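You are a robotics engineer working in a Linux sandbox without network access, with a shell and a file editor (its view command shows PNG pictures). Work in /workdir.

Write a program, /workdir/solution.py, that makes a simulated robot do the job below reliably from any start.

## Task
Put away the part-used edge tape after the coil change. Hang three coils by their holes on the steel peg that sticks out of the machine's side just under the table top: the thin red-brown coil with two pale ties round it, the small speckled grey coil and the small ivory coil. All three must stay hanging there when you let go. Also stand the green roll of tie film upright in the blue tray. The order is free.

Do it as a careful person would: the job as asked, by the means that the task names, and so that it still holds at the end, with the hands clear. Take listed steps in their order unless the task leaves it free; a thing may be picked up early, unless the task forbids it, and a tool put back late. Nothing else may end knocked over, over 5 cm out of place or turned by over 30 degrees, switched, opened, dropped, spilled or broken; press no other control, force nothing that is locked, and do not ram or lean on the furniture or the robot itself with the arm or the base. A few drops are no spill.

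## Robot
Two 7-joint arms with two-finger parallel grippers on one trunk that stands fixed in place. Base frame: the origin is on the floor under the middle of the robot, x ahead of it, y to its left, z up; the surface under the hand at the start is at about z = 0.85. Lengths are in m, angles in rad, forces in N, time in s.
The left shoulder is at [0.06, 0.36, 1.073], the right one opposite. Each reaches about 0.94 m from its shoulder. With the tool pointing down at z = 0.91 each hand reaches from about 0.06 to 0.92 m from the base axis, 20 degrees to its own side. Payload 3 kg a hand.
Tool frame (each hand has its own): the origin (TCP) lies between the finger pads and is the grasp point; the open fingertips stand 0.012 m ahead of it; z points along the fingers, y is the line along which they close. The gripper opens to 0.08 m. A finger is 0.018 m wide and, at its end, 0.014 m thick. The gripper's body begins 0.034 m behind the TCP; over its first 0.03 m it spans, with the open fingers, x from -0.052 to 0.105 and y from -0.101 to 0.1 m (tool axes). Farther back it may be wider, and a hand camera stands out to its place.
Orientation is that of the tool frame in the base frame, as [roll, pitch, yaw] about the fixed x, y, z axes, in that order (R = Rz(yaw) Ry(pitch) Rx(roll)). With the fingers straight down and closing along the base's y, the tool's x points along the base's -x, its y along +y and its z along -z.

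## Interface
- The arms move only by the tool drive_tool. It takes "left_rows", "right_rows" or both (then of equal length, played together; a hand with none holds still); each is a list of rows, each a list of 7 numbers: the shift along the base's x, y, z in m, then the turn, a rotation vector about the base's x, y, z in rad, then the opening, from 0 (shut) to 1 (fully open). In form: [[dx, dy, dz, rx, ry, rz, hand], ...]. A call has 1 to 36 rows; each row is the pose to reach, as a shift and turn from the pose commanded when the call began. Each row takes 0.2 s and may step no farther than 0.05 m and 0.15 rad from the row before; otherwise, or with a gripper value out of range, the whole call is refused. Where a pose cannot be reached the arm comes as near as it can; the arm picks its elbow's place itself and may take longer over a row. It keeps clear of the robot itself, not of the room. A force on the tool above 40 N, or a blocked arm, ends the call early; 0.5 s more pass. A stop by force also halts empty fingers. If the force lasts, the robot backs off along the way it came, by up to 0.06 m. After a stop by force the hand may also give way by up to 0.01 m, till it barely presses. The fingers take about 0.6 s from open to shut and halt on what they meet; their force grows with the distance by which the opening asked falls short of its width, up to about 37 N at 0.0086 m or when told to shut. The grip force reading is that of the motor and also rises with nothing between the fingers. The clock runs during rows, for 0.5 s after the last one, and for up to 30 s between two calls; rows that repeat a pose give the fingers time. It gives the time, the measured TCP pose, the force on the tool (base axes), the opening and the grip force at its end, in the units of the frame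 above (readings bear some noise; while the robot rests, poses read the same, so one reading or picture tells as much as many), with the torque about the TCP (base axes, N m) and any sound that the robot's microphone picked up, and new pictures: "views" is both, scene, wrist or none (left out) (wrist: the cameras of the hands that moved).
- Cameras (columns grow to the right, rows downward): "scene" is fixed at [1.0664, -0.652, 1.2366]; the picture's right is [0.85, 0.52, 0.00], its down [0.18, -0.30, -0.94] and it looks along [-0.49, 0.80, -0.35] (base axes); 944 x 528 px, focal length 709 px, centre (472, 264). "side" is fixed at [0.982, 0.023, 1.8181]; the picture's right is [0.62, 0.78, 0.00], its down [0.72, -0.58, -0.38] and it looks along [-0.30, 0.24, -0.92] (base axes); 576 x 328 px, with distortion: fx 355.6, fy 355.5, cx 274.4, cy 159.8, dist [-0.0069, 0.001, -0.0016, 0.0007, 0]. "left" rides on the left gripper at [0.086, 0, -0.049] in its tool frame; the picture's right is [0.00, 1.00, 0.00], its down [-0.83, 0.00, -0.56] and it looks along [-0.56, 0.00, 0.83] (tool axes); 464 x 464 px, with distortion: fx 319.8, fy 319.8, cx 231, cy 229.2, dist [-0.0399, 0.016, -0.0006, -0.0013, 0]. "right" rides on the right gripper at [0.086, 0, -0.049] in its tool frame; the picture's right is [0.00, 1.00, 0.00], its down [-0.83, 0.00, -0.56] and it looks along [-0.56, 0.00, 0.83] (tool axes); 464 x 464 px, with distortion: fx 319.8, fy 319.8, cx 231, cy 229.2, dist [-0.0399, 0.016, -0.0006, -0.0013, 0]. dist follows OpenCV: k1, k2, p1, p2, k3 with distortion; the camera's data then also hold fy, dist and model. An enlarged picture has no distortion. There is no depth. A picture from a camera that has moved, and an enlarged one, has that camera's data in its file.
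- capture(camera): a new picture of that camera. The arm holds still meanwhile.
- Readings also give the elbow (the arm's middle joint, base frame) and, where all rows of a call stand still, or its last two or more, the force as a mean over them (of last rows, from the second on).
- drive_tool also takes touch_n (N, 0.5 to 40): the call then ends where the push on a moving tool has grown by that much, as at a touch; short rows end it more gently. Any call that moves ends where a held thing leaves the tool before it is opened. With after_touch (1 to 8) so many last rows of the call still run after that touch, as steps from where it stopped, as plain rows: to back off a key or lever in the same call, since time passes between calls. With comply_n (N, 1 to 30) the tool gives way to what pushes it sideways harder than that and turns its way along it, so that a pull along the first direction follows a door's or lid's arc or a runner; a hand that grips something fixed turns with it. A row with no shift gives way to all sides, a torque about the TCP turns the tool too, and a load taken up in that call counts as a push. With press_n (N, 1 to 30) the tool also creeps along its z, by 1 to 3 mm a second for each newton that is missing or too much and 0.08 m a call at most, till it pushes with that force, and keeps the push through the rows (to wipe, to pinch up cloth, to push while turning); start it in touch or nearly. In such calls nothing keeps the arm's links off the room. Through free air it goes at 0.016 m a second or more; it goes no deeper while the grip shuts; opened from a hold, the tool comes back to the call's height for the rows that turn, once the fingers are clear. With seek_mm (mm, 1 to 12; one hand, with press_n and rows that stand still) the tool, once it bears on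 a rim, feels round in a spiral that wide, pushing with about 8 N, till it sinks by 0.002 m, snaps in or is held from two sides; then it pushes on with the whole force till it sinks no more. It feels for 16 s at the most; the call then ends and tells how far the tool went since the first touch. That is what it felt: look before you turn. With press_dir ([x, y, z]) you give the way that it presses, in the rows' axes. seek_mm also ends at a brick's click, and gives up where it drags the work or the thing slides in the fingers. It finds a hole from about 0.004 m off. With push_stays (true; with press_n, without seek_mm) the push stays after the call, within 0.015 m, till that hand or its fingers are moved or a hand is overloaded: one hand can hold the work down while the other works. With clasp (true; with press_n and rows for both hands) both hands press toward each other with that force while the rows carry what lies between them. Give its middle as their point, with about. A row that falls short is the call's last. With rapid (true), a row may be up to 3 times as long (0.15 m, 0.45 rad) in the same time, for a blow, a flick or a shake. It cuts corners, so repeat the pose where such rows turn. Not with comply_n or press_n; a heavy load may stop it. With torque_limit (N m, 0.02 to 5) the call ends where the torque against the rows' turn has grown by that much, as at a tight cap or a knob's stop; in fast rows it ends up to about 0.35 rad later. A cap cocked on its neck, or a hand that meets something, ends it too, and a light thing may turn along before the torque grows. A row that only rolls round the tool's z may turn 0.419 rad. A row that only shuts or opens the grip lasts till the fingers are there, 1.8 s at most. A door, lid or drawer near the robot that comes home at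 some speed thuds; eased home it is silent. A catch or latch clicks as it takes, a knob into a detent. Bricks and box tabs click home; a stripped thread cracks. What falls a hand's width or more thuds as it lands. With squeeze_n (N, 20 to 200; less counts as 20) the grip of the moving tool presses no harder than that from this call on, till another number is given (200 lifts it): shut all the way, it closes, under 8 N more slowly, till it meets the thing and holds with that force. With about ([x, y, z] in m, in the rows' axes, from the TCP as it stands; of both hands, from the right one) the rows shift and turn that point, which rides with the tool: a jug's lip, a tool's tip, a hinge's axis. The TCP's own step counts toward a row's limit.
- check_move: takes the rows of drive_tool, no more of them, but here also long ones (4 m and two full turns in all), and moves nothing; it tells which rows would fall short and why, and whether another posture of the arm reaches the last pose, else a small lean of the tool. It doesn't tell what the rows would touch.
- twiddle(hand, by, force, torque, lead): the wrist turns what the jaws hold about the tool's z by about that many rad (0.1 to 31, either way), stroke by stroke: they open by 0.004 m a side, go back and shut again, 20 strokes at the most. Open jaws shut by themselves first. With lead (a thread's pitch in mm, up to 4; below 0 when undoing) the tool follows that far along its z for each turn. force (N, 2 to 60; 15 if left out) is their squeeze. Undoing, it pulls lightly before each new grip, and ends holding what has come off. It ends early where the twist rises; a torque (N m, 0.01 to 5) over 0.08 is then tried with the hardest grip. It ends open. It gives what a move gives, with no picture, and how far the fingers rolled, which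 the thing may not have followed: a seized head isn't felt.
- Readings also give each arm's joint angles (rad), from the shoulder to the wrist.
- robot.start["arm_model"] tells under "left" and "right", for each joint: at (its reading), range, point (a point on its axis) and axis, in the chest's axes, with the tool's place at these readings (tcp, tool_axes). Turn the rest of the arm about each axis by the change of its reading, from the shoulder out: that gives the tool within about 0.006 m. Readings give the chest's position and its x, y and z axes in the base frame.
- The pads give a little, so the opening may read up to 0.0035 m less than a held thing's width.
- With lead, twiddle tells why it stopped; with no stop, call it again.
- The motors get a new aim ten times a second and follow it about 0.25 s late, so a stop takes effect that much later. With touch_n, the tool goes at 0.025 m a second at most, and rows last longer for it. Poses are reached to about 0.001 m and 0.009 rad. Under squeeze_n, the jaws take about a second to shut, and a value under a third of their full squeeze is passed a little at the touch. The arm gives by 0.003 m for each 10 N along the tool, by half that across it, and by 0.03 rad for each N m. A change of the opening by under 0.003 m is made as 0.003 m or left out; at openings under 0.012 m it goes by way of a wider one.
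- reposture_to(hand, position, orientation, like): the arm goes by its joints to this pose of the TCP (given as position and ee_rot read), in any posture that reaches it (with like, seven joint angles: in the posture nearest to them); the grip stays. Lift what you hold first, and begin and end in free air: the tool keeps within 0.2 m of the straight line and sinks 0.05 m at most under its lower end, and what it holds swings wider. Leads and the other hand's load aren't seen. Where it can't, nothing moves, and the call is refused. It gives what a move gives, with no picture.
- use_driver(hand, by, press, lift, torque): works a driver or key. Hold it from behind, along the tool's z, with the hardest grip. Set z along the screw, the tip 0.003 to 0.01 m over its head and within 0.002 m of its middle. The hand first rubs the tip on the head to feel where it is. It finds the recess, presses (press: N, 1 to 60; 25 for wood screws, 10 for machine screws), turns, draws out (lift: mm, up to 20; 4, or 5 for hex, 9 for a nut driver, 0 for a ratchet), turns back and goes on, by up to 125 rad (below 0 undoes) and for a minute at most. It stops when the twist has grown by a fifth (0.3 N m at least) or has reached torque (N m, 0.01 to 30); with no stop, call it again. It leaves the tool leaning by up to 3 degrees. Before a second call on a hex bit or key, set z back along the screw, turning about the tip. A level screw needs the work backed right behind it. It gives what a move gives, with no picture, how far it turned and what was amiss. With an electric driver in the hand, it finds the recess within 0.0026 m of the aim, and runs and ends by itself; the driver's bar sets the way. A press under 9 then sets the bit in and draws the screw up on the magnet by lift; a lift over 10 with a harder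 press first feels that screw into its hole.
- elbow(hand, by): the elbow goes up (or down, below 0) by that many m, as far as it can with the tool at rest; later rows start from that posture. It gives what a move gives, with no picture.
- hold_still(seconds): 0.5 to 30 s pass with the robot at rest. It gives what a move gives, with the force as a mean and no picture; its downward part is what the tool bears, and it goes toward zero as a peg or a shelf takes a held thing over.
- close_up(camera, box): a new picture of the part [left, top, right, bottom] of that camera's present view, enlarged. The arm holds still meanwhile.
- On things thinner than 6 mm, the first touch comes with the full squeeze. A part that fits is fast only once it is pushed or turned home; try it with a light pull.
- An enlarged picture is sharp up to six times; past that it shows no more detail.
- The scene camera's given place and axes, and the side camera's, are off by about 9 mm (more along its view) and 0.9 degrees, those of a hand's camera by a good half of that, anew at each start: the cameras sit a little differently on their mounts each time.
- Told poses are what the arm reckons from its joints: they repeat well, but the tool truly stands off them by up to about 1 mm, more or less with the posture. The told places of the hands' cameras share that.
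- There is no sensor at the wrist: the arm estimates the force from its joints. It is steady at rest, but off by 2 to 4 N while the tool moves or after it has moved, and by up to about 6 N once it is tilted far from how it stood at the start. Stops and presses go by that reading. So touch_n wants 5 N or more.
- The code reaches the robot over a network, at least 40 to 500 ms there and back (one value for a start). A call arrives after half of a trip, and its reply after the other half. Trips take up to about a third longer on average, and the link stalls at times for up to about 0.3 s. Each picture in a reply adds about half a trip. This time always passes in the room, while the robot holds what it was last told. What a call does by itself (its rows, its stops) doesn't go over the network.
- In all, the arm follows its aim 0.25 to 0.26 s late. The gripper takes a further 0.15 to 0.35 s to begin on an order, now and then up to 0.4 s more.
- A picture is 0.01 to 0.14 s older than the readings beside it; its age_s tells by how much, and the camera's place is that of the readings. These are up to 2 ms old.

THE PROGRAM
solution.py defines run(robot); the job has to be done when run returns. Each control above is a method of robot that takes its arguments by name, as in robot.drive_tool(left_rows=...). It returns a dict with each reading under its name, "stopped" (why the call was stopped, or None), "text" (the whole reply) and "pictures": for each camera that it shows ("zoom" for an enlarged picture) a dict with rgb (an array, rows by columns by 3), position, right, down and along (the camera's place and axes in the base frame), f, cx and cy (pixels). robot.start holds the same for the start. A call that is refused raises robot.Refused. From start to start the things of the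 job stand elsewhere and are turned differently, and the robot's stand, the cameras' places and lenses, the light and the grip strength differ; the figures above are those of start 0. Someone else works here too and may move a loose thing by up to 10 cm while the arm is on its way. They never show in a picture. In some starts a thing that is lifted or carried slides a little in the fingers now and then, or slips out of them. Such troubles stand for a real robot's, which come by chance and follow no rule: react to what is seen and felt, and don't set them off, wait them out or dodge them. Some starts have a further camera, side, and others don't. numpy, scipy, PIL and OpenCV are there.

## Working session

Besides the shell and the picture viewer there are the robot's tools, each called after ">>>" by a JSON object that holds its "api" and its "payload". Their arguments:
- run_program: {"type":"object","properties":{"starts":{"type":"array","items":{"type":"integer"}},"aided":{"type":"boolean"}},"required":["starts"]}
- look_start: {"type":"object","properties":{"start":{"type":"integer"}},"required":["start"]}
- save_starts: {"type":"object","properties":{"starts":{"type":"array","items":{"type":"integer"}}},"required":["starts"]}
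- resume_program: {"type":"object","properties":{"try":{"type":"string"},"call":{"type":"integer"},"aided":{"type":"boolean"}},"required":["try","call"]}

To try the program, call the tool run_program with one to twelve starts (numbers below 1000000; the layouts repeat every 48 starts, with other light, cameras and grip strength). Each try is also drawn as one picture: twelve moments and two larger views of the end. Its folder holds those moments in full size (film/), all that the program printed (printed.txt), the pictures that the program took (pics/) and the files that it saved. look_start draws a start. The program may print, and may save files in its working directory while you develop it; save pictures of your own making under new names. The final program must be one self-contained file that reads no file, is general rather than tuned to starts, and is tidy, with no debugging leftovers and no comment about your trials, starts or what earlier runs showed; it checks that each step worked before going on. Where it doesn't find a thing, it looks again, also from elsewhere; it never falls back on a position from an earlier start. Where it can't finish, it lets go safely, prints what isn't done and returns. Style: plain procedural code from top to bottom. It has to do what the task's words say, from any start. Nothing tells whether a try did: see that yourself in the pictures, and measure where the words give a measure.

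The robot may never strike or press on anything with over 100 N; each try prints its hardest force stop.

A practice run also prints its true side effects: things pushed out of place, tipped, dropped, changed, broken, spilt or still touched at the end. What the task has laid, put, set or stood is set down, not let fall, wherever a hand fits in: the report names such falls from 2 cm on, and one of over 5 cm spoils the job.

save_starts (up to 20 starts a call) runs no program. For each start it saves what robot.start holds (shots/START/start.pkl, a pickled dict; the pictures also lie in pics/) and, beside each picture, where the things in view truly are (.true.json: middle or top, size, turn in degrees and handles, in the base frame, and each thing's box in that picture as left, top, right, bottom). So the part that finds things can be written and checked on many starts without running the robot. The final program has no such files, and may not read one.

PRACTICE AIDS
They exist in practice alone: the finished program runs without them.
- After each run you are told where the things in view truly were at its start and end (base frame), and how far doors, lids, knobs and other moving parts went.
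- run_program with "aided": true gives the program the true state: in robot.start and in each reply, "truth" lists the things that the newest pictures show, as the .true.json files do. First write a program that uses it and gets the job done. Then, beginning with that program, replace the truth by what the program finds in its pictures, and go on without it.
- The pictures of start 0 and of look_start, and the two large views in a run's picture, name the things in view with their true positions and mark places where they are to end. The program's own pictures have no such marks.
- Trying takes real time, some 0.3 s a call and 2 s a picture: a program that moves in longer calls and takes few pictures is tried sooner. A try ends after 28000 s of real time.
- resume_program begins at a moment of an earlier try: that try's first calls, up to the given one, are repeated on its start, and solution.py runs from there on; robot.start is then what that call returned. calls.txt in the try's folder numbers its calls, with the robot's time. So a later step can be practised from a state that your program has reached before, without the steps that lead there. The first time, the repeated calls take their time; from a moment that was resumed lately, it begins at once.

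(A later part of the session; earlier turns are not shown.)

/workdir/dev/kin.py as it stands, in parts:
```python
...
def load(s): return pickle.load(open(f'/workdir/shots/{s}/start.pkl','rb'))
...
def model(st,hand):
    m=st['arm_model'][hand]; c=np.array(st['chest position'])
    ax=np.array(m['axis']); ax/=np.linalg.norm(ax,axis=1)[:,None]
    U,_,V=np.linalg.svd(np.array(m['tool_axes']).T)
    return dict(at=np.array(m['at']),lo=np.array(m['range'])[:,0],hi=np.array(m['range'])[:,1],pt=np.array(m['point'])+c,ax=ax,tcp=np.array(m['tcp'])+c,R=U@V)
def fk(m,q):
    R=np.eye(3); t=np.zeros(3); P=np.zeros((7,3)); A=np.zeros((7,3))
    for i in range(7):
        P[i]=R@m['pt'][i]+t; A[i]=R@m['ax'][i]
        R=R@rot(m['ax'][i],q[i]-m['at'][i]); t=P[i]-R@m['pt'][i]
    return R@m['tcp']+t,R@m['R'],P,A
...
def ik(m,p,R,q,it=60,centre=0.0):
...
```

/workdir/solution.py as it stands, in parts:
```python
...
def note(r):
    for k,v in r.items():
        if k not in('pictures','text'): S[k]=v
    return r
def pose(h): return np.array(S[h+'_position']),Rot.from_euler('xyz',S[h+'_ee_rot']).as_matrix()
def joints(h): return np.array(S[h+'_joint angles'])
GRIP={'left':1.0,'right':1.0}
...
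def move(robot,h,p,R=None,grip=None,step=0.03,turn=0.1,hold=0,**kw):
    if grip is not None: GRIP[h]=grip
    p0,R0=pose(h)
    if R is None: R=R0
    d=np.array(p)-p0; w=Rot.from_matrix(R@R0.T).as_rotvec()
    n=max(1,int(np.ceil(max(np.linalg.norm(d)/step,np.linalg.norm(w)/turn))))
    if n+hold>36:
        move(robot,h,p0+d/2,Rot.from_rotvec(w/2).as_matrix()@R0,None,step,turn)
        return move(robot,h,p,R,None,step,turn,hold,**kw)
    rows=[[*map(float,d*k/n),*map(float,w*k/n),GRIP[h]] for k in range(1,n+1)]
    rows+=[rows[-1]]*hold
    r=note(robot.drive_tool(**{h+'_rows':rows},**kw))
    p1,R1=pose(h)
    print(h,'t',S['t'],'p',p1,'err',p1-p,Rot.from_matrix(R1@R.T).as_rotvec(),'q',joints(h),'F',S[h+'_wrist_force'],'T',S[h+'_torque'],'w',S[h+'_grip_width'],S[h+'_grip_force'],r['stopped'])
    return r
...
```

View /workdir/viz/a.png

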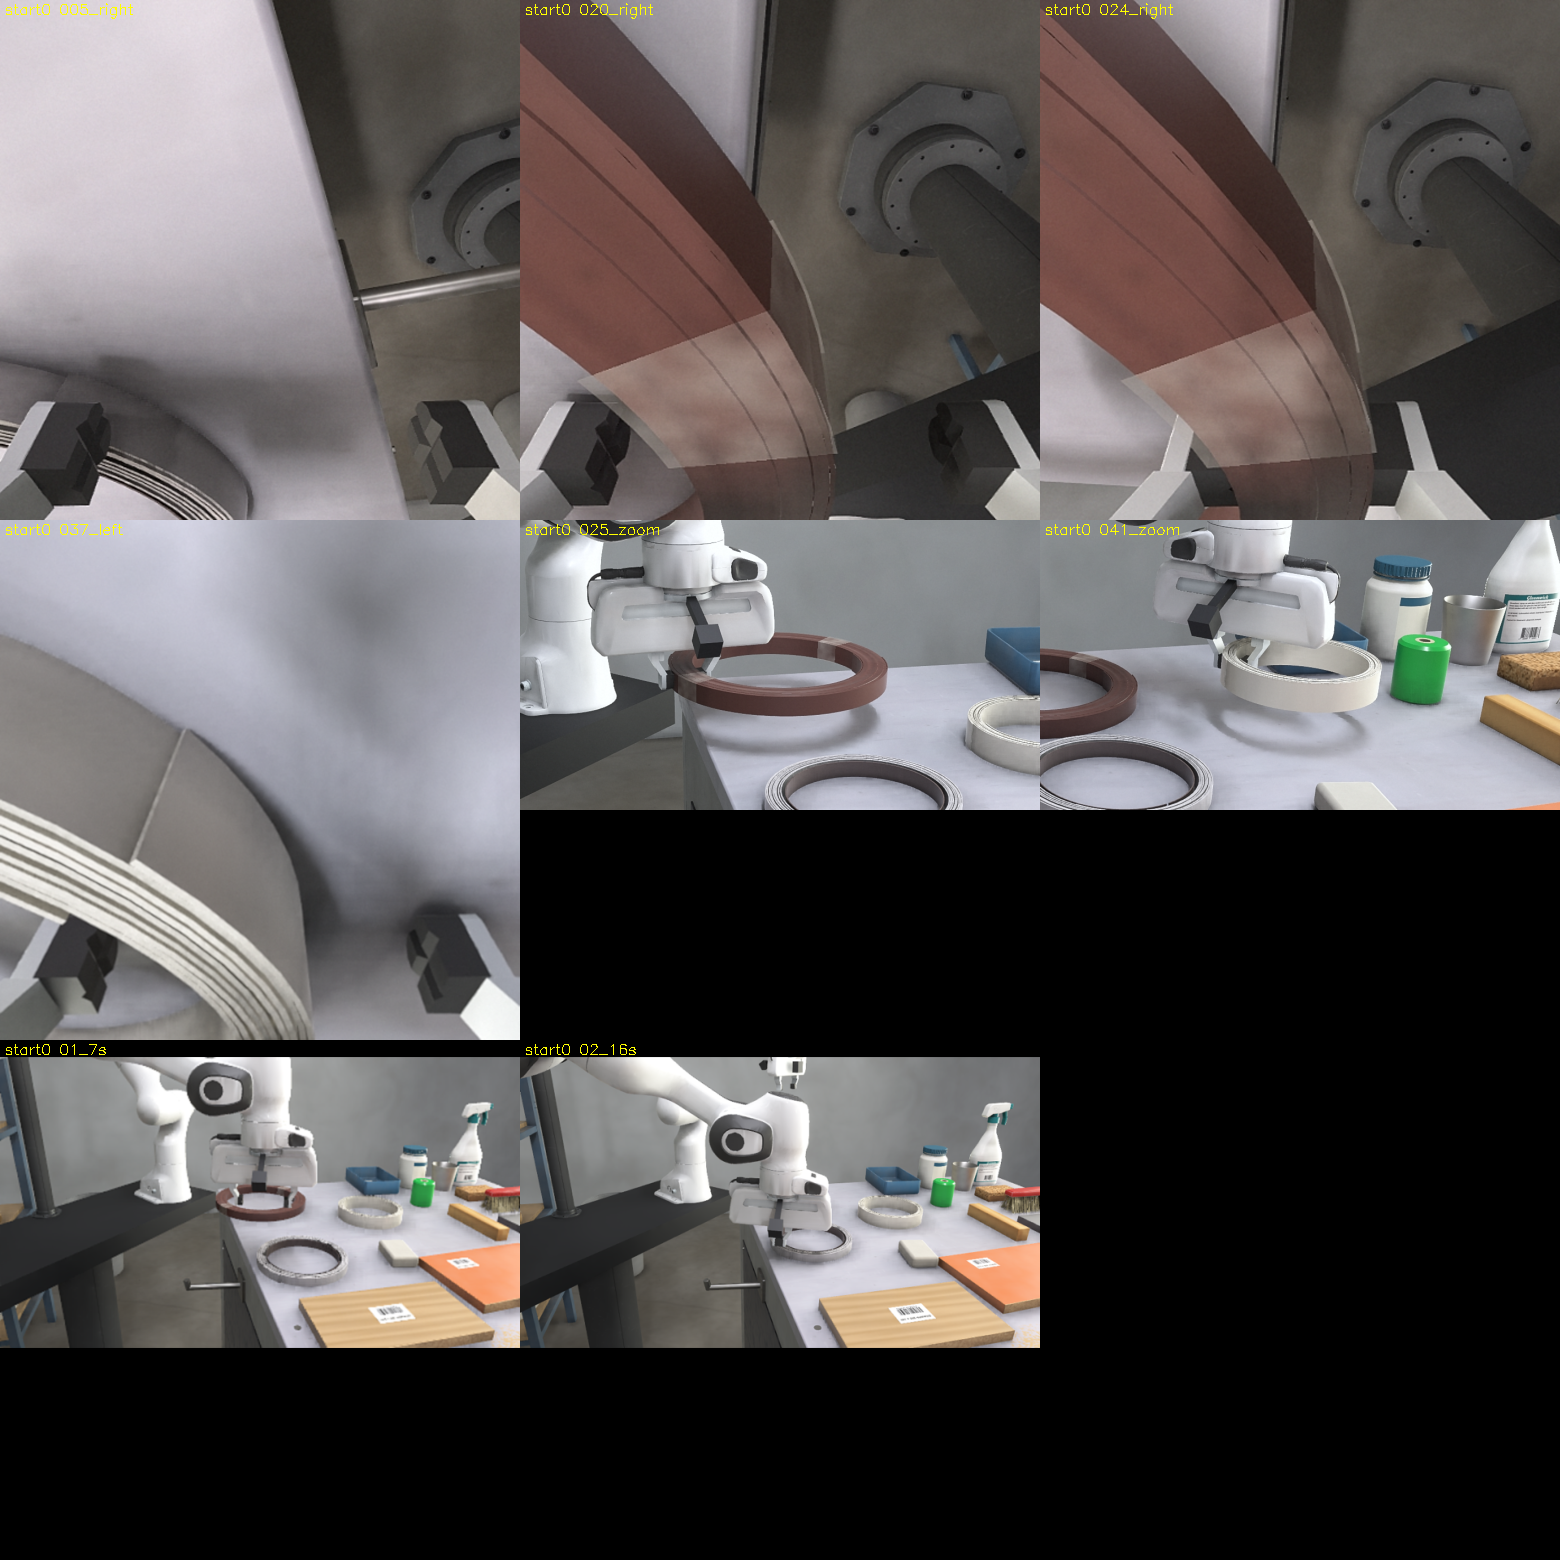

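```bash
cd /workdir; cat > dev/study2.py <<'E'
from kin import *
st=load(0); m=model(st,'right')
u=np.array([1,1,0])/2**.5; v=np.array([-1,1,0])/2**.5; z=np.array([0,0,1.])
def frame(y,zz): return np.column_stack([np.cross(y,zz),y,zz])
for peg in [(0.58,-0.06),(0.51,-0.27),(0.44,0.01),(0.61,0.05),(0.58,0.08)]:
    P=np.array([*peg,0.75])
    Rh=frame(-v,u)
    qh,ok=ik(m,P-0.114*v-0.07*z-0.10*u,Rh,[-0.4,1.3,0.5,2.0,2.1,1.1,-0.3],it=100,centre=1.0)
    qu,ok2=ik(m,P-0.114*v+0.28*z+0.05*u,Rh,qh,it=100,centre=1.0)
    q0,ok3=ik(m,P+0.1*u+0.25*z-0.03*v,frame(-u,-z),[0.2,0.5,0.3,1.6,-0.2,1.0,-1.4],it=100)
    print(peg,qh,ok,qu,ok2,q0,ok3)
    for a,b in((q0,qu),(qu,qh),(q0,qh)):
      for t in np.linspace(0,1,7):
        p,R,Pj,A=fk(m,a+(b-a)*t); c=p-0.114*R[:,1]
        low=c[2]-0.128*np.sqrt(max(0,1-R[2,2]**2))
        print('   tcp',np.array([(p-P)@u,(p-P)@v,p[2]]),'ring',np.array([(c-P)@u,(c-P)@v,c[2]]),'low %.3f'%low,'z',np.array([R[:,2]@u,R[:,2]@v,R[2,2]]),'wrist',Pj[4])
      print()
E
cd dev; python3 study2.py
```

```text
(0.58, -0.06) [-0.631  1.227  0.509  2.059  1.992  1.163 -0.272] True [-0.79   0.698  1.169  2.057  2.396  0.62  -0.054] True [ 0.222  0.58   0.382  1.469 -0.227  1.137 -1.713] True
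   tcp [ 0.1  -0.03  1.  ] ring [ 0.214 -0.03   1.   ] low 1.000 z [ 0. -0. -1.] wrist [ 0.602 -0.063  1.207]
   tcp [0.098 0.006 0.985] ring [ 0.197 -0.049  0.972] low 0.915 z [ 0.127  0.428 -0.895] wrist [ 0.608 -0.101  1.174]
   tcp [0.105 0.017 0.998] ring [ 0.162 -0.064  0.942] low 0.843 z [ 0.348  0.688 -0.637] wrist [ 0.607 -0.137  1.149]
   tcp [ 0.11  -0.003  1.021] ring [ 0.119 -0.056  0.92 ] low 0.800 z [ 0.602  0.725 -0.335] wrist [ 0.6   -0.171  1.131]
   tcp [ 0.104 -0.042  1.036] ring [ 0.082 -0.027  0.925] low 0.798 z [ 0.822  0.562 -0.093] wrist [ 0.588 -0.201  1.12 ]
   tcp [ 0.084 -0.084  1.038] ring [0.06  0.001 0.966] low 0.838 z [0.958 0.286 0.023] wrist [ 0.572 -0.229  1.116]
   tcp [ 0.05  -0.114  1.03 ] ring [ 0.05 -0.    1.03] low 0.902 z [1. 0. 0.] wrist [ 0.553 -0.255  1.118]

   tcp [ 0.05  -0.114  1.03 ] ring [ 0.05 -0.    1.03] low 0.902 z [1. 0. 0.] wrist [ 0.553 -0.255  1.118]
   tcp [ 0.037 -0.139  0.977] ring [ 0.039 -0.025  0.977] low 0.849 z [ 1.    -0.02   0.017] wrist [ 0.56  -0.282  1.061]
   tcp [ 0.02  -0.155  0.919] ring [ 0.023 -0.041  0.919] low 0.791 z [ 0.999 -0.033  0.025] wrist [ 0.558 -0.306  1.001]
   tcp [-0.003 -0.159  0.858] ring [ 0.002 -0.045  0.858] low 0.730 z [ 0.999 -0.038  0.026] wrist [ 0.547 -0.327  0.94 ]
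   tcp [-0.03  -0.154  0.797] ring [-0.026 -0.04   0.796] low 0.668 z [ 0.999 -0.034  0.021] wrist [ 0.527 -0.344  0.879]
   tcp [-0.062 -0.138  0.737] ring [-0.06  -0.024  0.736] low 0.608 z [ 1.    -0.021  0.012] wrist [ 0.497 -0.36   0.82 ]
   tcp [-0.1   -0.114  0.68 ] ring [-0.1   0.    0.68] low 0.552 z [ 1. -0. -0.] wrist [ 0.46  -0.374  0.765]

   tcp [ 0.1  -0.03  1.  ] ring [ 0.214 -0.03   1.   ] low 1.000 z [ 0. -0. -1.] wrist [ 0.602 -0.063  1.207]
   tcp [ 0.053 -0.031  0.902] ring [ 0.15  -0.082  0.873] low 0.819 z [-0.053  0.418 -0.907] wrist [ 0.629 -0.131  1.11 ]
   tcp [ 0.015 -0.026  0.838] ring [ 0.066 -0.097  0.765] low 0.670 z [ 0.073  0.741 -0.667] wrist [ 0.631 -0.2    1.019]
   tcp [-0.011 -0.031  0.796] ring [-0.016 -0.073  0.691] low 0.572 z [ 0.343  0.865 -0.368] wrist [ 0.61  -0.265  0.936]
   tcp [-0.032 -0.051  0.763] ring [-0.073 -0.029  0.659] low 0.532 z [ 0.659  0.744 -0.107] wrist [ 0.571 -0.317  0.865]
   tcp [-0.059 -0.083  0.726] ring [-0.097  0.003  0.662] low 0.535 z [0.908 0.419 0.029] wrist [ 0.518 -0.355  0.808]
   tcp [-0.1   -0.114  0.68 ] ring [-0.1   0.    0.68] low 0.552 z [ 1. -0. -0.] wrist [ 0.46  -0.374  0.765]

(0.51, -0.27) [-0.915  1.102  0.274  2.123  1.584  1.327 -0.069] True [-1.172  0.187  1.006  2.437  2.03   1.125  0.448] True [-0.089  0.121  0.348  2.118 -0.052  0.911 -2.068] True
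   tcp [ 0.1  -0.03  1.  ] ring [ 0.214 -0.03   1.   ] low 1.000 z [ 0. -0. -1.] wrist [ 0.518 -0.246  1.207]
   tcp [ 0.081 -0.015  0.978] ring [ 0.168 -0.087  0.966] low 0.928 z [ 0.106  0.281 -0.954] wrist [ 0.516 -0.281  1.186]
   tcp [ 0.074 -0.004  0.971] ring [ 0.099 -0.104  0.922] low 0.849 z [ 0.297  0.483 -0.824] wrist [ 0.51  -0.316  1.167]
   tcp [ 0.075 -0.006  0.978] ring [ 0.039 -0.069  0.89 ] low 0.791 z [ 0.534  0.562 -0.632] wrist [ 0.5   -0.349  1.15 ]
   tcp [ 0.077 -0.025  0.993] ring [ 0.017 -0.011  0.897] low 0.780 z [ 0.765  0.498 -0.408] wrist [ 0.487 -0.38   1.134]
   tcp [ 0.071 -0.062  1.012] ring [0.031 0.024 0.949] low 0.823 z [ 0.936  0.299 -0.187] wrist [ 0.471 -0.409  1.121]
   tcp [ 0.05  -0.114  1.03 ] ring [0.05 0.   1.03] low 0.902 z [ 1. -0. -0.] wrist [ 0.453 -0.435  1.109]

   tcp [ 0.05  -0.114  1.03 ] ring [0.05 0.   1.03] low 0.902 z [ 1. -0. -0.] wrist [ 0.453 -0.435  1.109]
   tcp [ 0.032 -0.144  1.005] ring [ 0.034 -0.03   1.004] low 0.876 z [ 0.998 -0.014  0.055] wrist [ 0.461 -0.473  1.075]
   tcp [ 0.012 -0.166  0.962] ring [ 0.015 -0.052  0.96 ] low 0.833 z [ 0.996 -0.03   0.086] wrist [ 0.463 -0.507  1.028]
   tcp [-0.011 -0.177  0.903] ring [-0.006 -0.063  0.902] low 0.774 z [ 0.995 -0.043  0.093] wrist [ 0.458 -0.535  0.97 ]
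   tcp [-0.037 -0.173  0.833] ring [-0.032 -0.06   0.832] low 0.704 z [ 0.996 -0.046  0.078] wrist [ 0.442 -0.555  0.904]
   tcp [-0.066 -0.152  0.757] ring [-0.062 -0.038  0.756] low 0.628 z [ 0.998 -0.033  0.045] wrist [ 0.416 -0.567  0.835]
   tcp [-0.1   -0.114  0.68 ] ring [-0.1   0.    0.68] low 0.552 z [ 1. -0. -0.] wrist [ 0.378 -0.572  0.768]

   tcp [ 0.1  -0.03  1.  ] ring [ 0.214 -0.03   1.   ] low 1.000 z [ 0. -0. -1.] wrist [ 0.518 -0.246  1.207]
   tcp [ 0.052 -0.049  0.916] ring [ 0.142 -0.115  0.893] low 0.849 z [ 0.01   0.342 -0.94 ] wrist [ 0.545 -0.319  1.132]
   tcp [ 0.012 -0.054  0.85 ] ring [ 0.044 -0.143  0.786] low 0.706 z [ 0.163  0.609 -0.776] wrist [ 0.548 -0.392  1.055]
   tcp [-0.017 -0.056  0.8  ] ring [-0.047 -0.111  0.705] low 0.598 z [ 0.419  0.724 -0.548] wrist [ 0.53  -0.46   0.978]
   tcp [-0.04  -0.067  0.76 ] ring [-0.098 -0.049  0.664] low 0.542 z [ 0.699  0.644 -0.31 ] wrist [ 0.492 -0.515  0.903]
   tcp [-0.065 -0.088  0.722] ring [-0.108 -0.001  0.663] low 0.535 z [ 0.917  0.382 -0.113] wrist [ 0.439 -0.554  0.832]
   tcp [-0.1   -0.114  0.68 ] ring [-0.1   0.    0.68] low 0.552 z [ 1. -0. -0.] wrist [ 0.378 -0.572  0.768]

(0.44, 0.01) [-0.598  1.267  0.473  2.355  2.082  1.343 -0.584] True [-0.945  0.526  1.439  2.433  2.767  0.815 -0.279] True [ 0.308  0.349  0.462  1.83  -0.182  1.004 -1.512] True
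   tcp [ 0.1  -0.03  1.  ] ring [ 0.214 -0.03   1.   ] low 1.000 z [ 0.  0. -1.] wrist [ 0.473 -0.006  1.207]
   tcp [0.076 0.008 0.976] ring [ 0.174 -0.043  0.949] low 0.890 z [-0.005  0.457 -0.889] wrist [ 0.481 -0.041  1.172]
   tcp [0.072 0.029 0.985] ring [ 0.125 -0.04   0.912] low 0.811 z [ 0.16   0.77  -0.617] wrist [ 0.481 -0.076  1.145]
   tcp [0.08  0.022 1.008] ring [ 0.08  -0.017  0.901] low 0.778 z [ 0.435  0.849 -0.3  ] wrist [ 0.474 -0.11   1.126]
   tcp [ 0.085 -0.013  1.029] ring [0.052 0.013 0.923] low 0.795 z [ 0.722  0.69  -0.052] wrist [ 0.462 -0.141  1.116]
   tcp [ 0.077 -0.064  1.037] ring [0.045 0.025 0.972] low 0.844 z [0.928 0.368 0.054] wrist [ 0.446 -0.171  1.113]
   tcp [ 0.05  -0.114  1.03 ] ring [ 0.05 -0.    1.03] low 0.902 z [ 1.  0. -0.] wrist [ 0.427 -0.199  1.115]

   tcp [ 0.05  -0.114  1.03 ] ring [ 0.05 -0.    1.03] low 0.902 z [ 1.  0. -0.] wrist [ 0.427 -0.199  1.115]
   tcp [ 0.046 -0.15   0.995] ring [ 0.049 -0.036  0.996] low 0.868 z [ 0.999 -0.03   0.046] wrist [ 0.445 -0.229  1.069]
   tcp [ 0.035 -0.173  0.945] ring [ 0.041 -0.059  0.945] low 0.817 z [ 0.996 -0.053  0.068] wrist [ 0.452 -0.254  1.012]
   tcp [ 0.017 -0.181  0.882] ring [ 0.024 -0.068  0.883] low 0.755 z [ 0.995 -0.064  0.071] wrist [ 0.445 -0.274  0.947]
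   tcp [-0.011 -0.173  0.814] ring [-0.004 -0.06   0.814] low 0.686 z [ 0.996 -0.06   0.058] wrist [ 0.424 -0.291  0.88 ]
   tcp [-0.049 -0.15   0.744] ring [-0.045 -0.036  0.744] low 0.616 z [ 0.999 -0.039  0.033] wrist [ 0.388 -0.306  0.814]
   tcp [-0.1   -0.114  0.68 ] ring [-0.1   0.    0.68] low 0.552 z [ 1. -0.  0.] wrist [ 0.338 -0.322  0.753]

   tcp [ 0.1  -0.03  1.  ] ring [ 0.214 -0.03   1.   ] low 1.000 z [ 0.  0. -1.] wrist [ 0.473 -0.006  1.207]
   tcp [ 0.037 -0.047  0.89 ] ring [ 0.132 -0.094  0.847] low 0.788 z [-0.191  0.42  -0.887] wrist [ 0.517 -0.074  1.101]
   tcp [-0.015 -0.043  0.822] ring [ 0.028 -0.102  0.735] low 0.632 z [-0.129  0.79  -0.6  ] wrist [ 0.528 -0.148  1.001]
   tcp [-0.045 -0.038  0.784] ring [-0.059 -0.065  0.675] low 0.551 z [ 0.163  0.953 -0.254] wrist [ 0.509 -0.218  0.914]
   tcp [-0.057 -0.051  0.758] ring [-0.105 -0.017  0.66 ] low 0.532 z [0.556 0.831 0.017] wrist [ 0.464 -0.273  0.842]
   tcp [-0.07  -0.081  0.726] ring [-0.111  0.01   0.671] low 0.544 z [0.878 0.465 0.113] wrist [ 0.404 -0.309  0.788]
   tcp [-0.1   -0.114  0.68 ] ring [-0.1   0.    0.68] low 0.552 z [ 1. -0.  0.] wrist [ 0.338 -0.322  0.753]

(0.61, 0.05) [-0.433  1.313  0.596  1.911  2.187  1.1   -0.343] True [-0.383  0.757  0.968  1.785  2.582  0.571 -0.146] True [ 0.476  1.016  0.357  0.707 -0.304  1.453 -1.65 ] True
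   tcp [ 0.1  -0.03  1.  ] ring [ 0.214 -0.03   1.   ] low 1.000 z [ 0. -0. -1.] wrist [0.635 0.042 1.207]
   tcp [0.108 0.016 1.004] ring [ 0.213 -0.026  0.994] low 0.928 z [ 0.124  0.505 -0.854] wrist [ 0.655 -0.     1.18 ]
   tcp [0.12  0.027 1.045] ring [ 0.199 -0.037  0.993] low 0.883 z [ 0.329  0.801 -0.501] wrist [ 0.662 -0.039  1.159]
   tcp [ 0.129 -0.003  1.086] ring [ 0.168 -0.044  0.988] low 0.861 z [ 0.574  0.811 -0.115] wrist [ 0.657 -0.073  1.143]
   tcp [ 0.124 -0.055  1.099] ring [ 0.128 -0.035  0.987] low 0.860 z [0.798 0.588 0.137] wrist [ 0.642 -0.103  1.132]
   tcp [ 0.098 -0.1    1.076] ring [ 0.086 -0.014  1.002] low 0.876 z [0.949 0.268 0.169] wrist [ 0.619 -0.129  1.123]
   tcp [ 0.05  -0.114  1.03 ] ring [ 0.05 -0.    1.03] low 0.902 z [1. 0. 0.] wrist [ 0.589 -0.151  1.117]

   tcp [ 0.05  -0.114  1.03 ] ring [ 0.05 -0.    1.03] low 0.902 z [1. 0. 0.] wrist [ 0.589 -0.151  1.117]
   tcp [ 0.037 -0.137  0.969] ring [ 0.038 -0.023  0.967] low 0.839 z [ 1.    -0.015 -0.   ] wrist [ 0.594 -0.176  1.055]
   tcp [ 0.018 -0.151  0.906] ring [ 0.021 -0.037  0.904] low 0.776 z [ 1.    -0.023 -0.002] wrist [ 0.591 -0.199  0.993]
   tcp [-0.006 -0.155  0.845] ring [-0.003 -0.041  0.842] low 0.714 z [ 1.    -0.025 -0.004] wrist [ 0.579 -0.22   0.932]
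   tcp [-0.033 -0.15   0.786] ring [-0.031 -0.036  0.783] low 0.655 z [ 1.    -0.021 -0.005] wrist [ 0.559 -0.239  0.872]
   tcp [-0.065 -0.136  0.73 ] ring [-0.064 -0.022  0.729] low 0.601 z [ 1.    -0.012 -0.004] wrist [ 0.53  -0.255  0.815]
   tcp [-0.1   -0.114  0.68 ] ring [-0.1   0.    0.68] low 0.552 z [ 1. -0. -0.] wrist [ 0.494 -0.269  0.763]

   tcp [ 0.1  -0.03  1.  ] ring [ 0.214 -0.03   1.   ] low 1.000 z [ 0. -0. -1.] wrist [0.635 0.042 1.207]
   tcp [ 0.066 -0.014  0.903] ring [ 0.17  -0.051  0.875] low 0.815 z [-0.07   0.467 -0.882] wrist [ 0.672 -0.018  1.102]
   tcp [ 0.038 -0.004  0.848] ring [ 0.108 -0.058  0.776] low 0.671 z [ 0.036  0.818 -0.575] wrist [ 0.681 -0.084  1.003]
   tcp [ 0.018 -0.017  0.815] ring [ 0.039 -0.048  0.708] low 0.582 z [ 0.306  0.929 -0.207] wrist [ 0.662 -0.149  0.916]
   tcp [-0.003 -0.051  0.783] ring [-0.023 -0.025  0.674] low 0.546 z [0.64  0.765 0.071] wrist [ 0.62  -0.203  0.845]
   tcp [-0.04  -0.092  0.737] ring [-0.068 -0.005  0.669] low 0.543 z [0.904 0.402 0.148] wrist [ 0.562 -0.244  0.793]
   tcp [-0.1   -0.114  0.68 ] ring [-0.1   0.    0.68] low 0.552 z [ 1. -0. -0.] wrist [ 0.494 -0.269  0.763]

(0.58, 0.08) [-0.41   1.327  0.614  1.968  2.242  1.134 -0.426] True [-0.328  0.701  0.947  1.847  2.697  0.622 -0.202] True [ 0.5    0.961  0.375  0.814 -0.309  1.409 -1.582] True
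   tcp [ 0.1  -0.03  1.  ] ring [ 0.214 -0.03   1.   ] low 1.000 z [ 0. -0. -1.] wrist [0.609 0.068 1.207]
   tcp [0.101 0.022 1.006] ring [ 0.206 -0.018  0.992] low 0.925 z [ 0.085  0.518 -0.851] wrist [0.627 0.028 1.183]
   tcp [0.11  0.038 1.048] ring [ 0.189 -0.022  0.991] low 0.880 z [ 0.271  0.827 -0.493] wrist [ 0.632 -0.009  1.163]
   tcp [0.121 0.011 1.09 ] ring [ 0.159 -0.025  0.988] low 0.861 z [ 0.521  0.847 -0.104] wrist [ 0.627 -0.042  1.148]
   tcp [ 0.119 -0.042  1.102] ring [ 0.12  -0.017  0.991] low 0.864 z [0.766 0.626 0.149] wrist [ 0.613 -0.072  1.135]
   tcp [ 0.096 -0.091  1.078] ring [ 0.082 -0.004  1.006] low 0.881 z [0.939 0.294 0.178] wrist [ 0.591 -0.1    1.125]
   tcp [ 0.05  -0.114  1.03 ] ring [ 0.05 -0.    1.03] low 0.902 z [1. 0. 0.] wrist [ 0.562 -0.124  1.116]

   tcp [ 0.05  -0.114  1.03 ] ring [ 0.05 -0.    1.03] low 0.902 z [1. 0. 0.] wrist [ 0.562 -0.124  1.116]
   tcp [ 0.037 -0.139  0.968] ring [ 0.039 -0.025  0.966] low 0.838 z [ 1.    -0.015 -0.003] wrist [ 0.57  -0.15   1.054]
   tcp [ 0.019 -0.154  0.905] ring [ 0.021 -0.04   0.902] low 0.774 z [ 1.    -0.023 -0.006] wrist [ 0.568 -0.174  0.991]
   tcp [-0.005 -0.159  0.843] ring [-0.002 -0.045  0.84 ] low 0.712 z [ 1.    -0.024 -0.009] wrist [ 0.557 -0.196  0.929]
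   tcp [-0.033 -0.153  0.784] ring [-0.031 -0.039  0.781] low 0.653 z [ 1.    -0.02  -0.009] wrist [ 0.536 -0.215  0.869]
   tcp [-0.065 -0.138  0.729] ring [-0.064 -0.024  0.727] low 0.599 z [ 1.    -0.011 -0.007] wrist [ 0.507 -0.231  0.812]
   tcp [-0.1   -0.114  0.68 ] ring [-0.1  -0.    0.68] low 0.552 z [ 1. -0.  0.] wrist [ 0.469 -0.243  0.76 ]

   tcp [ 0.1  -0.03  1.  ] ring [ 0.214 -0.03   1.   ] low 1.000 z [ 0. -0. -1.] wrist [0.609 0.068 1.207]
   tcp [ 0.06  -0.013  0.9  ] ring [ 0.163 -0.048  0.868] low 0.805 z [-0.108  0.474 -0.874] wrist [0.647 0.009 1.098]
   tcp [ 0.027 -0.002  0.844] ring [ 0.096 -0.051  0.768] low 0.661 z [-0.02   0.834 -0.551] wrist [ 0.655 -0.057  0.997]
   tcp [ 0.008 -0.012  0.813] ring [ 0.027 -0.037  0.703] low 0.577 z [ 0.257  0.951 -0.17 ] wrist [ 0.636 -0.122  0.909]
   tcp [-0.01  -0.046  0.782] ring [-0.031 -0.015  0.674] low 0.547 z [0.612 0.784 0.108] wrist [ 0.594 -0.177  0.838]
   tcp [-0.043 -0.089  0.737] ring [-0.072  0.001  0.672] low 0.546 z [0.895 0.411 0.172] wrist [ 0.536 -0.218  0.788]
   tcp [-0.1   -0.114  0.68 ] ring [-0.1  -0.    0.68] low 0.552 z [ 1. -0.  0.] wrist [ 0.469 -0.243  0.76 ]
```

```bash
cd /workdir; cat > dev/lib.py <<'E'
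import numpy as np
from scipy.spatial.transform import Rotation as Rot
np.set_printoptions(precision=3,suppress=True,linewidth=200)
UP=np.array([0,0,1.])
S={}; CMD={}
def note(r):
    for k,v in r.items():
        if k not in('pictures','text'): S[k]=v
    return r
def pose(h): return np.array(S[h+'_position']),Rot.from_euler('xyz',S[h+'_ee_rot']).as_matrix()
def joints(h): return np.array(S[h+'_joint angles'])
GRIP={'left':1.0,'right':1.0}
def unit(a): a=np.array(a,float); return a/np.linalg.norm(a)
def frame(y,z):
    z=unit(z); y=unit(np.array(y)-z*(z@y)); return np.column_stack([np.cross(y,z),y,z])
def report(h,p,R,r):
    p1,R1=pose(h)
    print(h,'t',S['t'],'p',p1,'err',1000*(p1-p),Rot.from_matrix(R1@R.T).as_rotvec(),'q',joints(h),'F',S[h+'_wrist_force'],'T',S[h+'_torque'],'w',S[h+'_grip_width'],r['stopped'])
def follow(robot,h,path,**kw):
    p0,R0=pose(h)
    rows=[[*map(float,p-p0),*map(float,Rot.from_matrix(R@R0.T).as_rotvec()),GRIP[h]] for p,R in path]
    r=note(robot.drive_tool(**{h+'_rows':rows},**kw))
    report(h,*path[-1],r)
    return r
def move(robot,h,p,R=None,grip=None,step=0.03,turn=0.1,hold=0,**kw):
    if grip is not None: GRIP[h]=grip
    p0,R0=pose(h)
    if R is None: R=R0
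    d=np.array(p)-p0; w=Rot.from_matrix(R@R0.T).as_rotvec()
    n=max(1,int(np.ceil(max(np.linalg.norm(d)/step,np.linalg.norm(w)/turn))))
    if n+hold>36:
        move(robot,h,p0+d/2,Rot.from_rotvec(w/2).as_matrix()@R0,None,step,turn)
        return move(robot,h,p,R,None,step,turn,hold,**kw)
    path=[(p0+d*k/n,Rot.from_rotvec(w*k/n).as_matrix()@R0) for k in range(1,n+1)]
    return follow(robot,h,path+[path[-1]]*hold,**kw)
def grip(robot,h,g,n=1,**kw):
    GRIP[h]=g
    r=note(robot.drive_tool(**{h+'_rows':[[0,0,0,0,0,0,g]]*n},**kw))
    print(h,'grip',S[h+'_grip_width'],S[h+'_grip_force'],'F',S[h+'_wrist_force'],r['stopped'])
    return r
def things(r): return {t['name']:t for t in r.get('truth',[])}
def project(c,p):
    d=np.array(p)-c['position']; z=d@c['along']
    return np.array([c['cx']+c['f']*(d@c['right'])/z,c['cy']+c['f']*(d@c['down'])/z])
def zoom(robot,p,half=110,cam='scene'):
    c=robot.start['pictures'][cam]; x,y=project(c,p); H,W=c['rgb'].shape[:2]
    hx=half*W/H
    x=np.clip(x,hx,W-hx); y=np.clip(y,half,H-half)
    return robot.close_up(camera=cam,box=[int(x-hx),int(y-half),int(x+hx),int(y+half)])
def repost(robot,h,p,R,like):
    r=note(robot.reposture_to(hand=h,position=list(map(float,p)),orientation=list(map(float,Rot.from_matrix(R).as_euler('xyz'))),like=list(map(float,like))))
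    report(h,p,R,r); return r
E
sed -n '/^def rot/,$p' dev/kin.py >> dev/lib.py
cat > dev/e2.py <<'E'
def run(robot):
    note(robot.start); T=things(robot.start); m=model(robot.start,'right'); h='right'
    u=unit([1,1,0]); v=unit([-1,1,0]); P=np.array(T['coil peg']['top'])
    zoom(robot,P,50)
    move(robot,'left',[0.35,0.55,1.15])
    for name,Ro,wall,H,back,mode in (('red-brown tape coil',0.128,0.028,0.022,0.05,0),('small grey tape coil',0.095,0.02,0.018,0.024,1)):
        Rm=Ro-wall/2; Ri=Ro-wall
        for k in range(2):
            c=np.array(T[name]['centre']); sh=np.array([0.06,-0.36,0])
            d=unit((c-sh)*[1,1,0]); R=frame(-d,-UP)
            g=c-d*Rm; g[2]=0.85+0.0135
            r=move(robot,h,g+0.12*UP,R,1.0,views='wrist'); T.update(things(r))
        move(robot,h,g+0.03*UP,R)
        r=move(robot,h,g,R,step=0.01)
        r=grip(robot,h,0.0)
        r=move(robot,h,g+0.15*UP,R,step=0.02)
        top=P-0.15*u-0.05*v; top[2]=1.0
        move(robot,h,top,frame(-u,-UP))
        Rh=frame(-v,u)
        hang=P-Rm*v-Ri*UP
        pre=hang-0.12*u+0.035*UP
        qh,ok=ik(m,pre,Rh,[-0.4,1.3,0.5,2.0,2.1,1.1,-0.3],it=100,centre=1.0)
        q0=joints(h); print('plan',qh)
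        if mode==0:
            for a in range(4):
                qs=[q0+(qh-q0)*(a*8+k)/32 for k in range(1,9)]
                follow(robot,h,[fk(m,q)[:2] for q in qs]); print('   planned',qs[-1])
        else:
            r=repost(robot,h,pre,Rh,qh); print(r['text'])
        r=move(robot,h,pre,Rh,views='both'); print(things(r).get(name))
        r=move(robot,h,hang+(back-0.0135)*u+0.03*UP,Rh,step=0.01,touch_n=8,views='both'); print(things(r).get(name))
        r=move(robot,h,hang+(back-0.0135)*u-0.01*UP,Rh,step=0.004,touch_n=6,views='both'); print(things(r).get(name)); print(r['text'][:600])
        zoom(robot,P-0.04*UP,100)
        r=grip(robot,h,0.7,views='both'); print(things(r).get(name))
        r=move(robot,h,pose(h)[0]-0.12*u,Rh,step=0.02,views='both'); print(things(r).get(name))
        zoom(robot,P-0.04*UP,100)
        repost(robot,h,top,frame(-u,-UP),q0)
E
cat dev/lib.py dev/e2.py > solution.py
```

```text
(no output)
```

>>> {"api": "run_program", "payload": {"starts": [0], "aided": true}}

```text
start 0: the program ran to its end; ended at 85 s after 37 calls; force stops 0; side effects: none; picture: runs/004_start0/film.png
truly, at the start (base frame, m): red-brown tape coil middle [0.527, 0.228, 0.861], turned 130.0 degrees; coil peg top [0.578, -0.059, 0.757], turned -45.0 degrees; small grey tape coil middle [0.774, -0.013, 0.859], turned -23.0 degrees; small ivory tape coil middle [0.816, 0.308, 0.866], turned 122.0 degrees; green tie film roll middle [0.913, 0.489, 0.886], turned -65.0 degrees; offcut tray top [0.742, 0.571, 0.854], turned 130.0 degrees; hard felt pad middle [0.933, 0.113, 0.862], turned -55.0 degrees; part label middle [0.976, -0.113, 0.868], turned -135.0 degrees; oak drawer panel middle [0.976, -0.113, 0.859], turned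 -135.0 degrees
truly, at the end (base frame, m): red-brown tape coil middle [0.571, 0.202, 0.861], turned 130.0 degrees; coil peg top [0.578, -0.059, 0.757], turned -45.0 degrees; small grey tape coil middle [0.583, -0.053, 0.681], turned 128.0 degrees; small ivory tape coil middle [0.816, 0.308, 0.866], turned 122.0 degrees; green tie film roll middle [0.913, 0.489, 0.886], turned -65.0 degrees; offcut tray top [0.742, 0.571, 0.854], turned 130.0 degrees
0.149 -0.043 -0.   ] [0.001 0.002 0.   ] q [-0.738  1.15   0.581  2.236  2.007  1.138 -0.351] F [-2.9, 1.6, -0.6] T [-0.01, -0.17, -0.35] w 0.0184 None
{'name': 'small grey tape coil', 'centre': [0.497, -0.141, 0.722], 'size': [0.19, 0.19, 0.018], 'yaw': 135.0, 'tilt': 90, 'foot_top_z': [0.589, 0.855]}
right t 74.2 p [ 0.645 -0.111  0.711] err [-0.829  0.479 -0.6  ] [ 0.    -0.    -0.009] q [-0.504  1.281  0.674  1.911  2.173  1.011 -0.33 ] F [-1.3, 2.4, -1.5] T [-0.05, -0.26, -0.45] w 0.0184 None
{'name': 'small grey tape coil', 'centre': [0.589, -0.048, 0.716], 'size': [0.19, 0.19, 0.018], 'yaw': 134.0, 'tilt': 90, 'foot_top_z': [0.583, 0.849]}
right t 77.4 p [ 0.646 -0.111  0.676] err [0.571 0.779 4.3  ] [0.003 0.    0.002] q [-0.464  1.363  0.63   1.824  2.124  1.031 -0.302] F [-1.1, 2.9, -0.4] T [0.08, -0.19, -0.35] w 0.0182 stopped in row 10 (right hand): the force on the tool changed by as much as was asked; the commanded pose now lies on the row's line, as far along as the tool got
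{'name': 'small grey tape coil', 'centre': [0.589, -0.049, 0.682], 'size': [0.19, 0.19, 0.018], 'yaw': 135.0, 'tilt': 90, 'foot_top_z': [0.549, 0.814]}
t: 77.4
left_position: [0.3495, 0.5501, 1.1498]
left_ee_rot: [3.141, 0.0, 3.141]
left_wrist_force: [0.0, 0.4, -0.8]
left_torque: [0.03, 0.23, -0.1]
left_grip_width: 0.08
left_grip_force: 0.1
left_joint angles: [-0.159, -0.723, -0.332, 2.491, -0.222, 1.353, -0.361]
left_elbow: [-0.093, 0.363, 1.3619]
right_position: [0.6461, -0.1109, 0.6763]
right_ee_rot: [-0.794, -1.568, -1.56]
right_wrist_force: [-1.1, 2.9, -0.4]
right_torque: [0.08, -0.19, -0.35]
right_grip_width: 0.0182
right_grip_force: 36.5
right_joint angles: [-0.464, 1.363, 0.63, 1.824, 2.124, 1.031, -0.302]
right_elbow: [0.371, -0.4608
right grip 0.0562 0.1 F [-0.7, 2.1, -0.4] None
{'name': 'small grey tape coil', 'centre': [0.587, -0.051, 0.681], 'size': [0.19, 0.19, 0.018], 'yaw': 132.0, 'tilt': 88, 'foot_top_z': [0.549, 0.814]}
right t 81.5 p [ 0.561 -0.197  0.677] err [0.453 0.253 0.8  ] [-0.005 -0.002 -0.003] q [-0.663  1.251  0.527  2.121  1.997  1.164 -0.356] F [-1.4, 1.1, -1.1] T [0.36, -0.16, -0.36] w 0.0562 None
{'name': 'small grey tape coil', 'centre': [0.583, -0.052, 0.681], 'size': [0.19, 0.19, 0.018], 'yaw': 128.0, 'tilt': 85, 'foot_top_z': [0.549, 0.813]}
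right t 85.4 p [ 0.507 -0.201  1.   ] err [-0.189 -0.079  0.2  ] [ 0.001 -0.001 -0.001] q [-0.058 -0.134  0.396  2.41   0.07   0.855 -2.066] F [-0.6, -0.5, 0.0] T [0.22, 0.03, -0.1] w 0.0562 None
```

```bash
cd /workdir; R=runs/004_start0; grep -E "^(left|right) |^\{|plan" $R/printed.txt | sed 's/ T \[[^]]*\]//' | cut -c1-210 | head -40; ls $R/pics/*.png | tr '\n' ' '
```

```text
left t 2.8 p [0.349 0.55  1.15 ] err [-0.6  0.2 -0.2] [-0.004 -0.     0.   ] q [-0.157 -0.723 -0.333  2.489 -0.22   1.353 -0.363] F [-1.0, -1.5, -1.0] w 0.08 None
right t 8.4 p [0.456 0.138 0.983] err [-0.1  -0.33 -0.4 ] [-0.003  0.002  0.004] q [ 0.447  0.398  0.504  1.819 -0.227  0.986 -1.431] F [-0.7, 0.4, 1.8] w 0.08 None
right t 9.5 p [0.456 0.139 0.984] err [0.   0.17 0.4 ] [ 0.004 -0.006 -0.006] q [ 0.447  0.391  0.503  1.827 -0.227  0.974 -1.419] F [0.6, 0.1, 0.9] w 0.08 None
right t 11.0 p [0.456 0.139 0.893] err [-0.3  -0.23 -0.2 ] [-0.001 -0.002  0.001] q [ 0.48   0.532  0.456  1.869 -0.314  0.81  -1.372] F [-2.2, 1.2, 1.1] w 0.08 None
right t 12.3 p [0.46  0.143 0.882] err [ 3.8   4.07 18.5 ] [ 0.035 -0.034 -0.001] q [ 0.489  0.55   0.44   1.885 -0.346  0.73  -1.349] F [-2.9, -3.1, 32.7] w 0.0796 None
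right grip 0.0 23.6 F [5.1, 9.7, 33.8] None
right t 16.3 p [0.451 0.132 0.993] err [ -5.6   -6.93 -20.7 ] [-0.016  0.028 -0.003] q [ 0.422  0.375  0.527  1.822 -0.201  1.03  -1.44 ] F [-2.2, 1.4, 0.1] w 0.0 None
right t 19.4 p [ 0.508 -0.201  1.   ] err [ 0.711 -0.079  0.2  ] [-0.005  0.005  0.   ] q [ 0.049 -0.124  0.293  2.402  0.044  0.864 -2.047] F [-2.1, 3.0, 0.8] w 0.0 None
plan [-0.695  1.191  0.52   2.131  1.962  1.16  -0.286]
right t 21.7 p [ 0.497 -0.196  0.891] err [0.401 0.377 0.41 ] [-0.001 -0.002 -0.008] q [-0.017  0.195  0.23   2.334  0.553  0.944 -1.62 ] F [-1.6, 0.4, 0.7] w 0.0 None
   planned [-0.137  0.205  0.35   2.334  0.524  0.938 -1.607]
right t 24.0 p [ 0.499 -0.182  0.815] err [-0.129 -0.121 -0.543] [0.004 0.003 0.004] q [-0.138  0.51   0.218  2.253  1.077  1.093 -1.208] F [-2.5, 2.9, -0.5] w 0.0 None
   planned [-0.323  0.534  0.407  2.267  1.003  1.012 -1.166]
right t 26.3 p [ 0.533 -0.184  0.759] err [-0.01   0.298  0.16 ] [-0.007 -0.001 -0.002] q [-0.272  0.794  0.239  2.201  1.6    1.241 -0.733] F [0.1, 1.0, -1.8] w 0.0 None
   planned [-0.509  0.862  0.463  2.199  1.483  1.086 -0.726]
right t 28.6 p [ 0.574 -0.225  0.692] err [ 0.543 -0.937 -0.1  ] [ 0.006 -0.006 -0.003] q [-0.485  1.103  0.353  2.145  2.075  1.339 -0.216] F [-0.6, 2.0, -0.3] w 0.0 None
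   planned [-0.695  1.191  0.52   2.131  1.962  1.16  -0.286]
right t 29.5 p [ 0.573 -0.224  0.692] err [-0.657  0.063 -0.   ] [-0.     0.    -0.004] q [-0.483  1.096  0.353  2.15   2.08   1.33  -0.216] F [-1.5, 0.6, -0.1] w 0.0 None
{'name': 'red-brown tape coil', 'centre': [0.571, 0.202, 0.861], 'size': [0.256, 0.256, 0.022], 'yaw': 130.0, 'tilt': 0, 'foot_top_z': [0.85, 0.872]}
right t 36.6 p [ 0.684 -0.114  0.687] err [-0.12   0.301 -0.4  ] [ 0. -0.  0.] q [-0.262  1.253  0.469  1.745  2.244  1.115 -0.143] F [-0.2, 1.2, 2.4] w 0.0 None
{'name': 'red-brown tape coil', 'centre': [0.571, 0.202, 0.861], 'size': [0.256, 0.256, 0.022], 'yaw': 130.0, 'tilt': 0, 'foot_top_z': [0.85, 0.872]}
right t 39.5 p [ 0.685 -0.113  0.647] err [0.48  0.401 0.5  ] [ 0.     0.    -0.003] q [-0.23   1.358  0.44   1.642  2.22   1.131 -0.134] F [-1.5, 0.8, -0.2] w 0.0 None
{'name': 'red-brown tape coil', 'centre': [0.571, 0.202, 0.861], 'size': [0.256, 0.256, 0.022], 'yaw': 130.0, 'tilt': 0, 'foot_top_z': [0.85, 0.872]}
right grip 0.056 0.0 F [-1.1, 1.7, -0.2] None
{'name': 'red-brown tape coil', 'centre': [0.571, 0.202, 0.861], 'size': [0.256, 0.256, 0.022], 'yaw': 130.0, 'tilt': 0, 'foot_top_z': [0.85, 0.872]}
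right t 43.7 p [ 0.6   -0.2    0.647] err [-0.347 -1.247 -0.2  ] [-0.005  0.004 -0.005] q [-0.398  1.241  0.347  1.967  2.115  1.302 -0.208] F [-1.2, 2.2, -0.8] w 0.056 None
{'name': 'red-brown tape coil', 'centre': [0.571, 0.202, 0.861], 'size': [0.256, 0.256, 0.022], 'yaw': 130.0, 'tilt': 0, 'foot_top_z': [0.85, 0.872]}
right t 47.8 p [ 0.507 -0.201  1.   ] err [-0.289 -0.079 -0.1  ] [ 0.003 -0.005  0.   ] q [-0.01  -0.134  0.351  2.414  0.061  0.848 -2.058] F [-0.3, 1.1, 2.0] w 0.056 None
right t 50.3 p [ 0.698 -0.05   0.984] err [ 0.75  -0.246  0.3  ] [-0.001  0.014  0.001] q [ 0.241  0.604  0.274  1.447 -0.164  1.126 -1.484] F [-2.8, 1.2, 1.6] w 0.08 None
right t 51.3 p [ 0.697 -0.05   0.983] err [-0.15   0.154 -0.4  ] [ 0.002 -0.005  0.001] q [ 0.239  0.592  0.272  1.473 -0.169  1.096 -1.478] F [-2.4, 0.8, 1.0] w 0.08 None
right t 52.9 p [ 0.697 -0.051  0.893] err [-0.75  -0.346 -0.1  ] [ 0.002 -0.005  0.001] q [ 0.246  0.7    0.255  1.532 -0.204  0.93  -1.459] F [-1.4, -0.3, 0.3] w 0.08 None
right t 54.3 p [ 0.698 -0.05   0.864] err [ 0.65  -0.046  0.4  ] [-0.002  0.003 -0.008] q [ 0.255  0.754  0.244  1.52  -0.215  0.899 -1.445] F [-1.3, 0.7, 0.7] w 0.08 None
right grip 0.0184 37.6 F [-1.4, 0.7, 1.5] None
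right t 58.1 p [ 0.698 -0.05   1.013] err [ 0.25   0.354 -0.2  ] [-0.002  0.003  0.001] q [ 0.232  0.574  0.288  1.422 -0.168  1.173 -1.482] F [-1.5, -1.2, -2.0] w 0.0184 None
right t 60.7 p [ 0.507 -0.2    1.   ] err [-0.389  0.021  0.3  ] [ 0.003 -0.007 -0.004] q [ 0.037 -0.134  0.304  2.417  0.052  0.846 -2.049] F [-0.7, -2.3, -1.7] w 0.0184 None
plan [-0.749  1.156  0.589  2.234  1.999  1.13  -0.356]
right t 67.2 p [ 0.553 -0.204  0.717] err [ 0.149 -0.143  0.2  ] [-0.003  0.     0.007] q [-0.737  1.145  0.581  2.234  1.998  1.134 -0.347] F [-2.9, 2.0, -1.3] w 0.0184 None
right t 68.1 p [ 0.553 -0.204  0.717] err [ 0.149 -0.043 -0.   ] [0.001 0.002 0.   ] q [-0.738  1.15   0.581  2.236  2.007  1.138 -0.351] F [-2.9, 1.6, -0.6] w 0.0184 None
{'name': 'small grey tape coil', 'centre': [0.497, -0.141, 0.722], 'size': [0.19, 0.19, 0.018], 'yaw': 135.0, 'tilt': 90, 'foot_top_z': [0.589, 0.855]}
right t 74.2 p [ 0.645 -0.111  0.711] err [-0.829  0.479 -0.6  ] [ 0.    -0.    -0.009] q [-0.504  1.281  0.674  1.911  2.173  1.011 -0.33 ] F [-1.3, 2.4, -1.5] w 0.0184 None
runs/004_start0/pics/000_left.png runs/004_start0/pics/000_right.png runs/004_start0/pics/000_scene.png runs/004_start0/pics/000_side.png runs/004_start0/pics/001_zoom.png runs/004_start0/pics/003_right.png runs/004_start0/pics/005_right.png runs/004_start0/pics/018_right.png runs/004_start0/pics/018_scene.png runs/004_start0/pics/019_right.png runs/004_start0/pics/019_scene.png runs/004_start0/pics/020_right.png runs/004_start0/pics/020_scene.png runs/004_start0/pics/021_zoom.png runs/004_start0/pics/022_right.png runs/004_start0/pics/022_scene.png runs/004_start0/pics/023_right.png runs/004_start0/pics/023_scene.png runs/004_start0/pics/024_zoom.png runs/004_start0/pics/026_right.png runs/004_start0/pics/028_right.png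 runs/004_start0/pics/037_right.png runs/004_start0/pics/037_scene.png runs/004_start0/pics/038_right.png runs/004_start0/pics/038_scene.png runs/004_start0/pics/039_right.png runs/004_start0/pics/039_scene.png runs/004_start0/pics/040_zoom.png runs/004_start0/pics/041_right.png runs/004_start0/pics/041_scene.png runs/004_start0/pics/042_right.png runs/004_start0/pics/042_scene.png runs/004_start0/pics/043_zoom.png 
```

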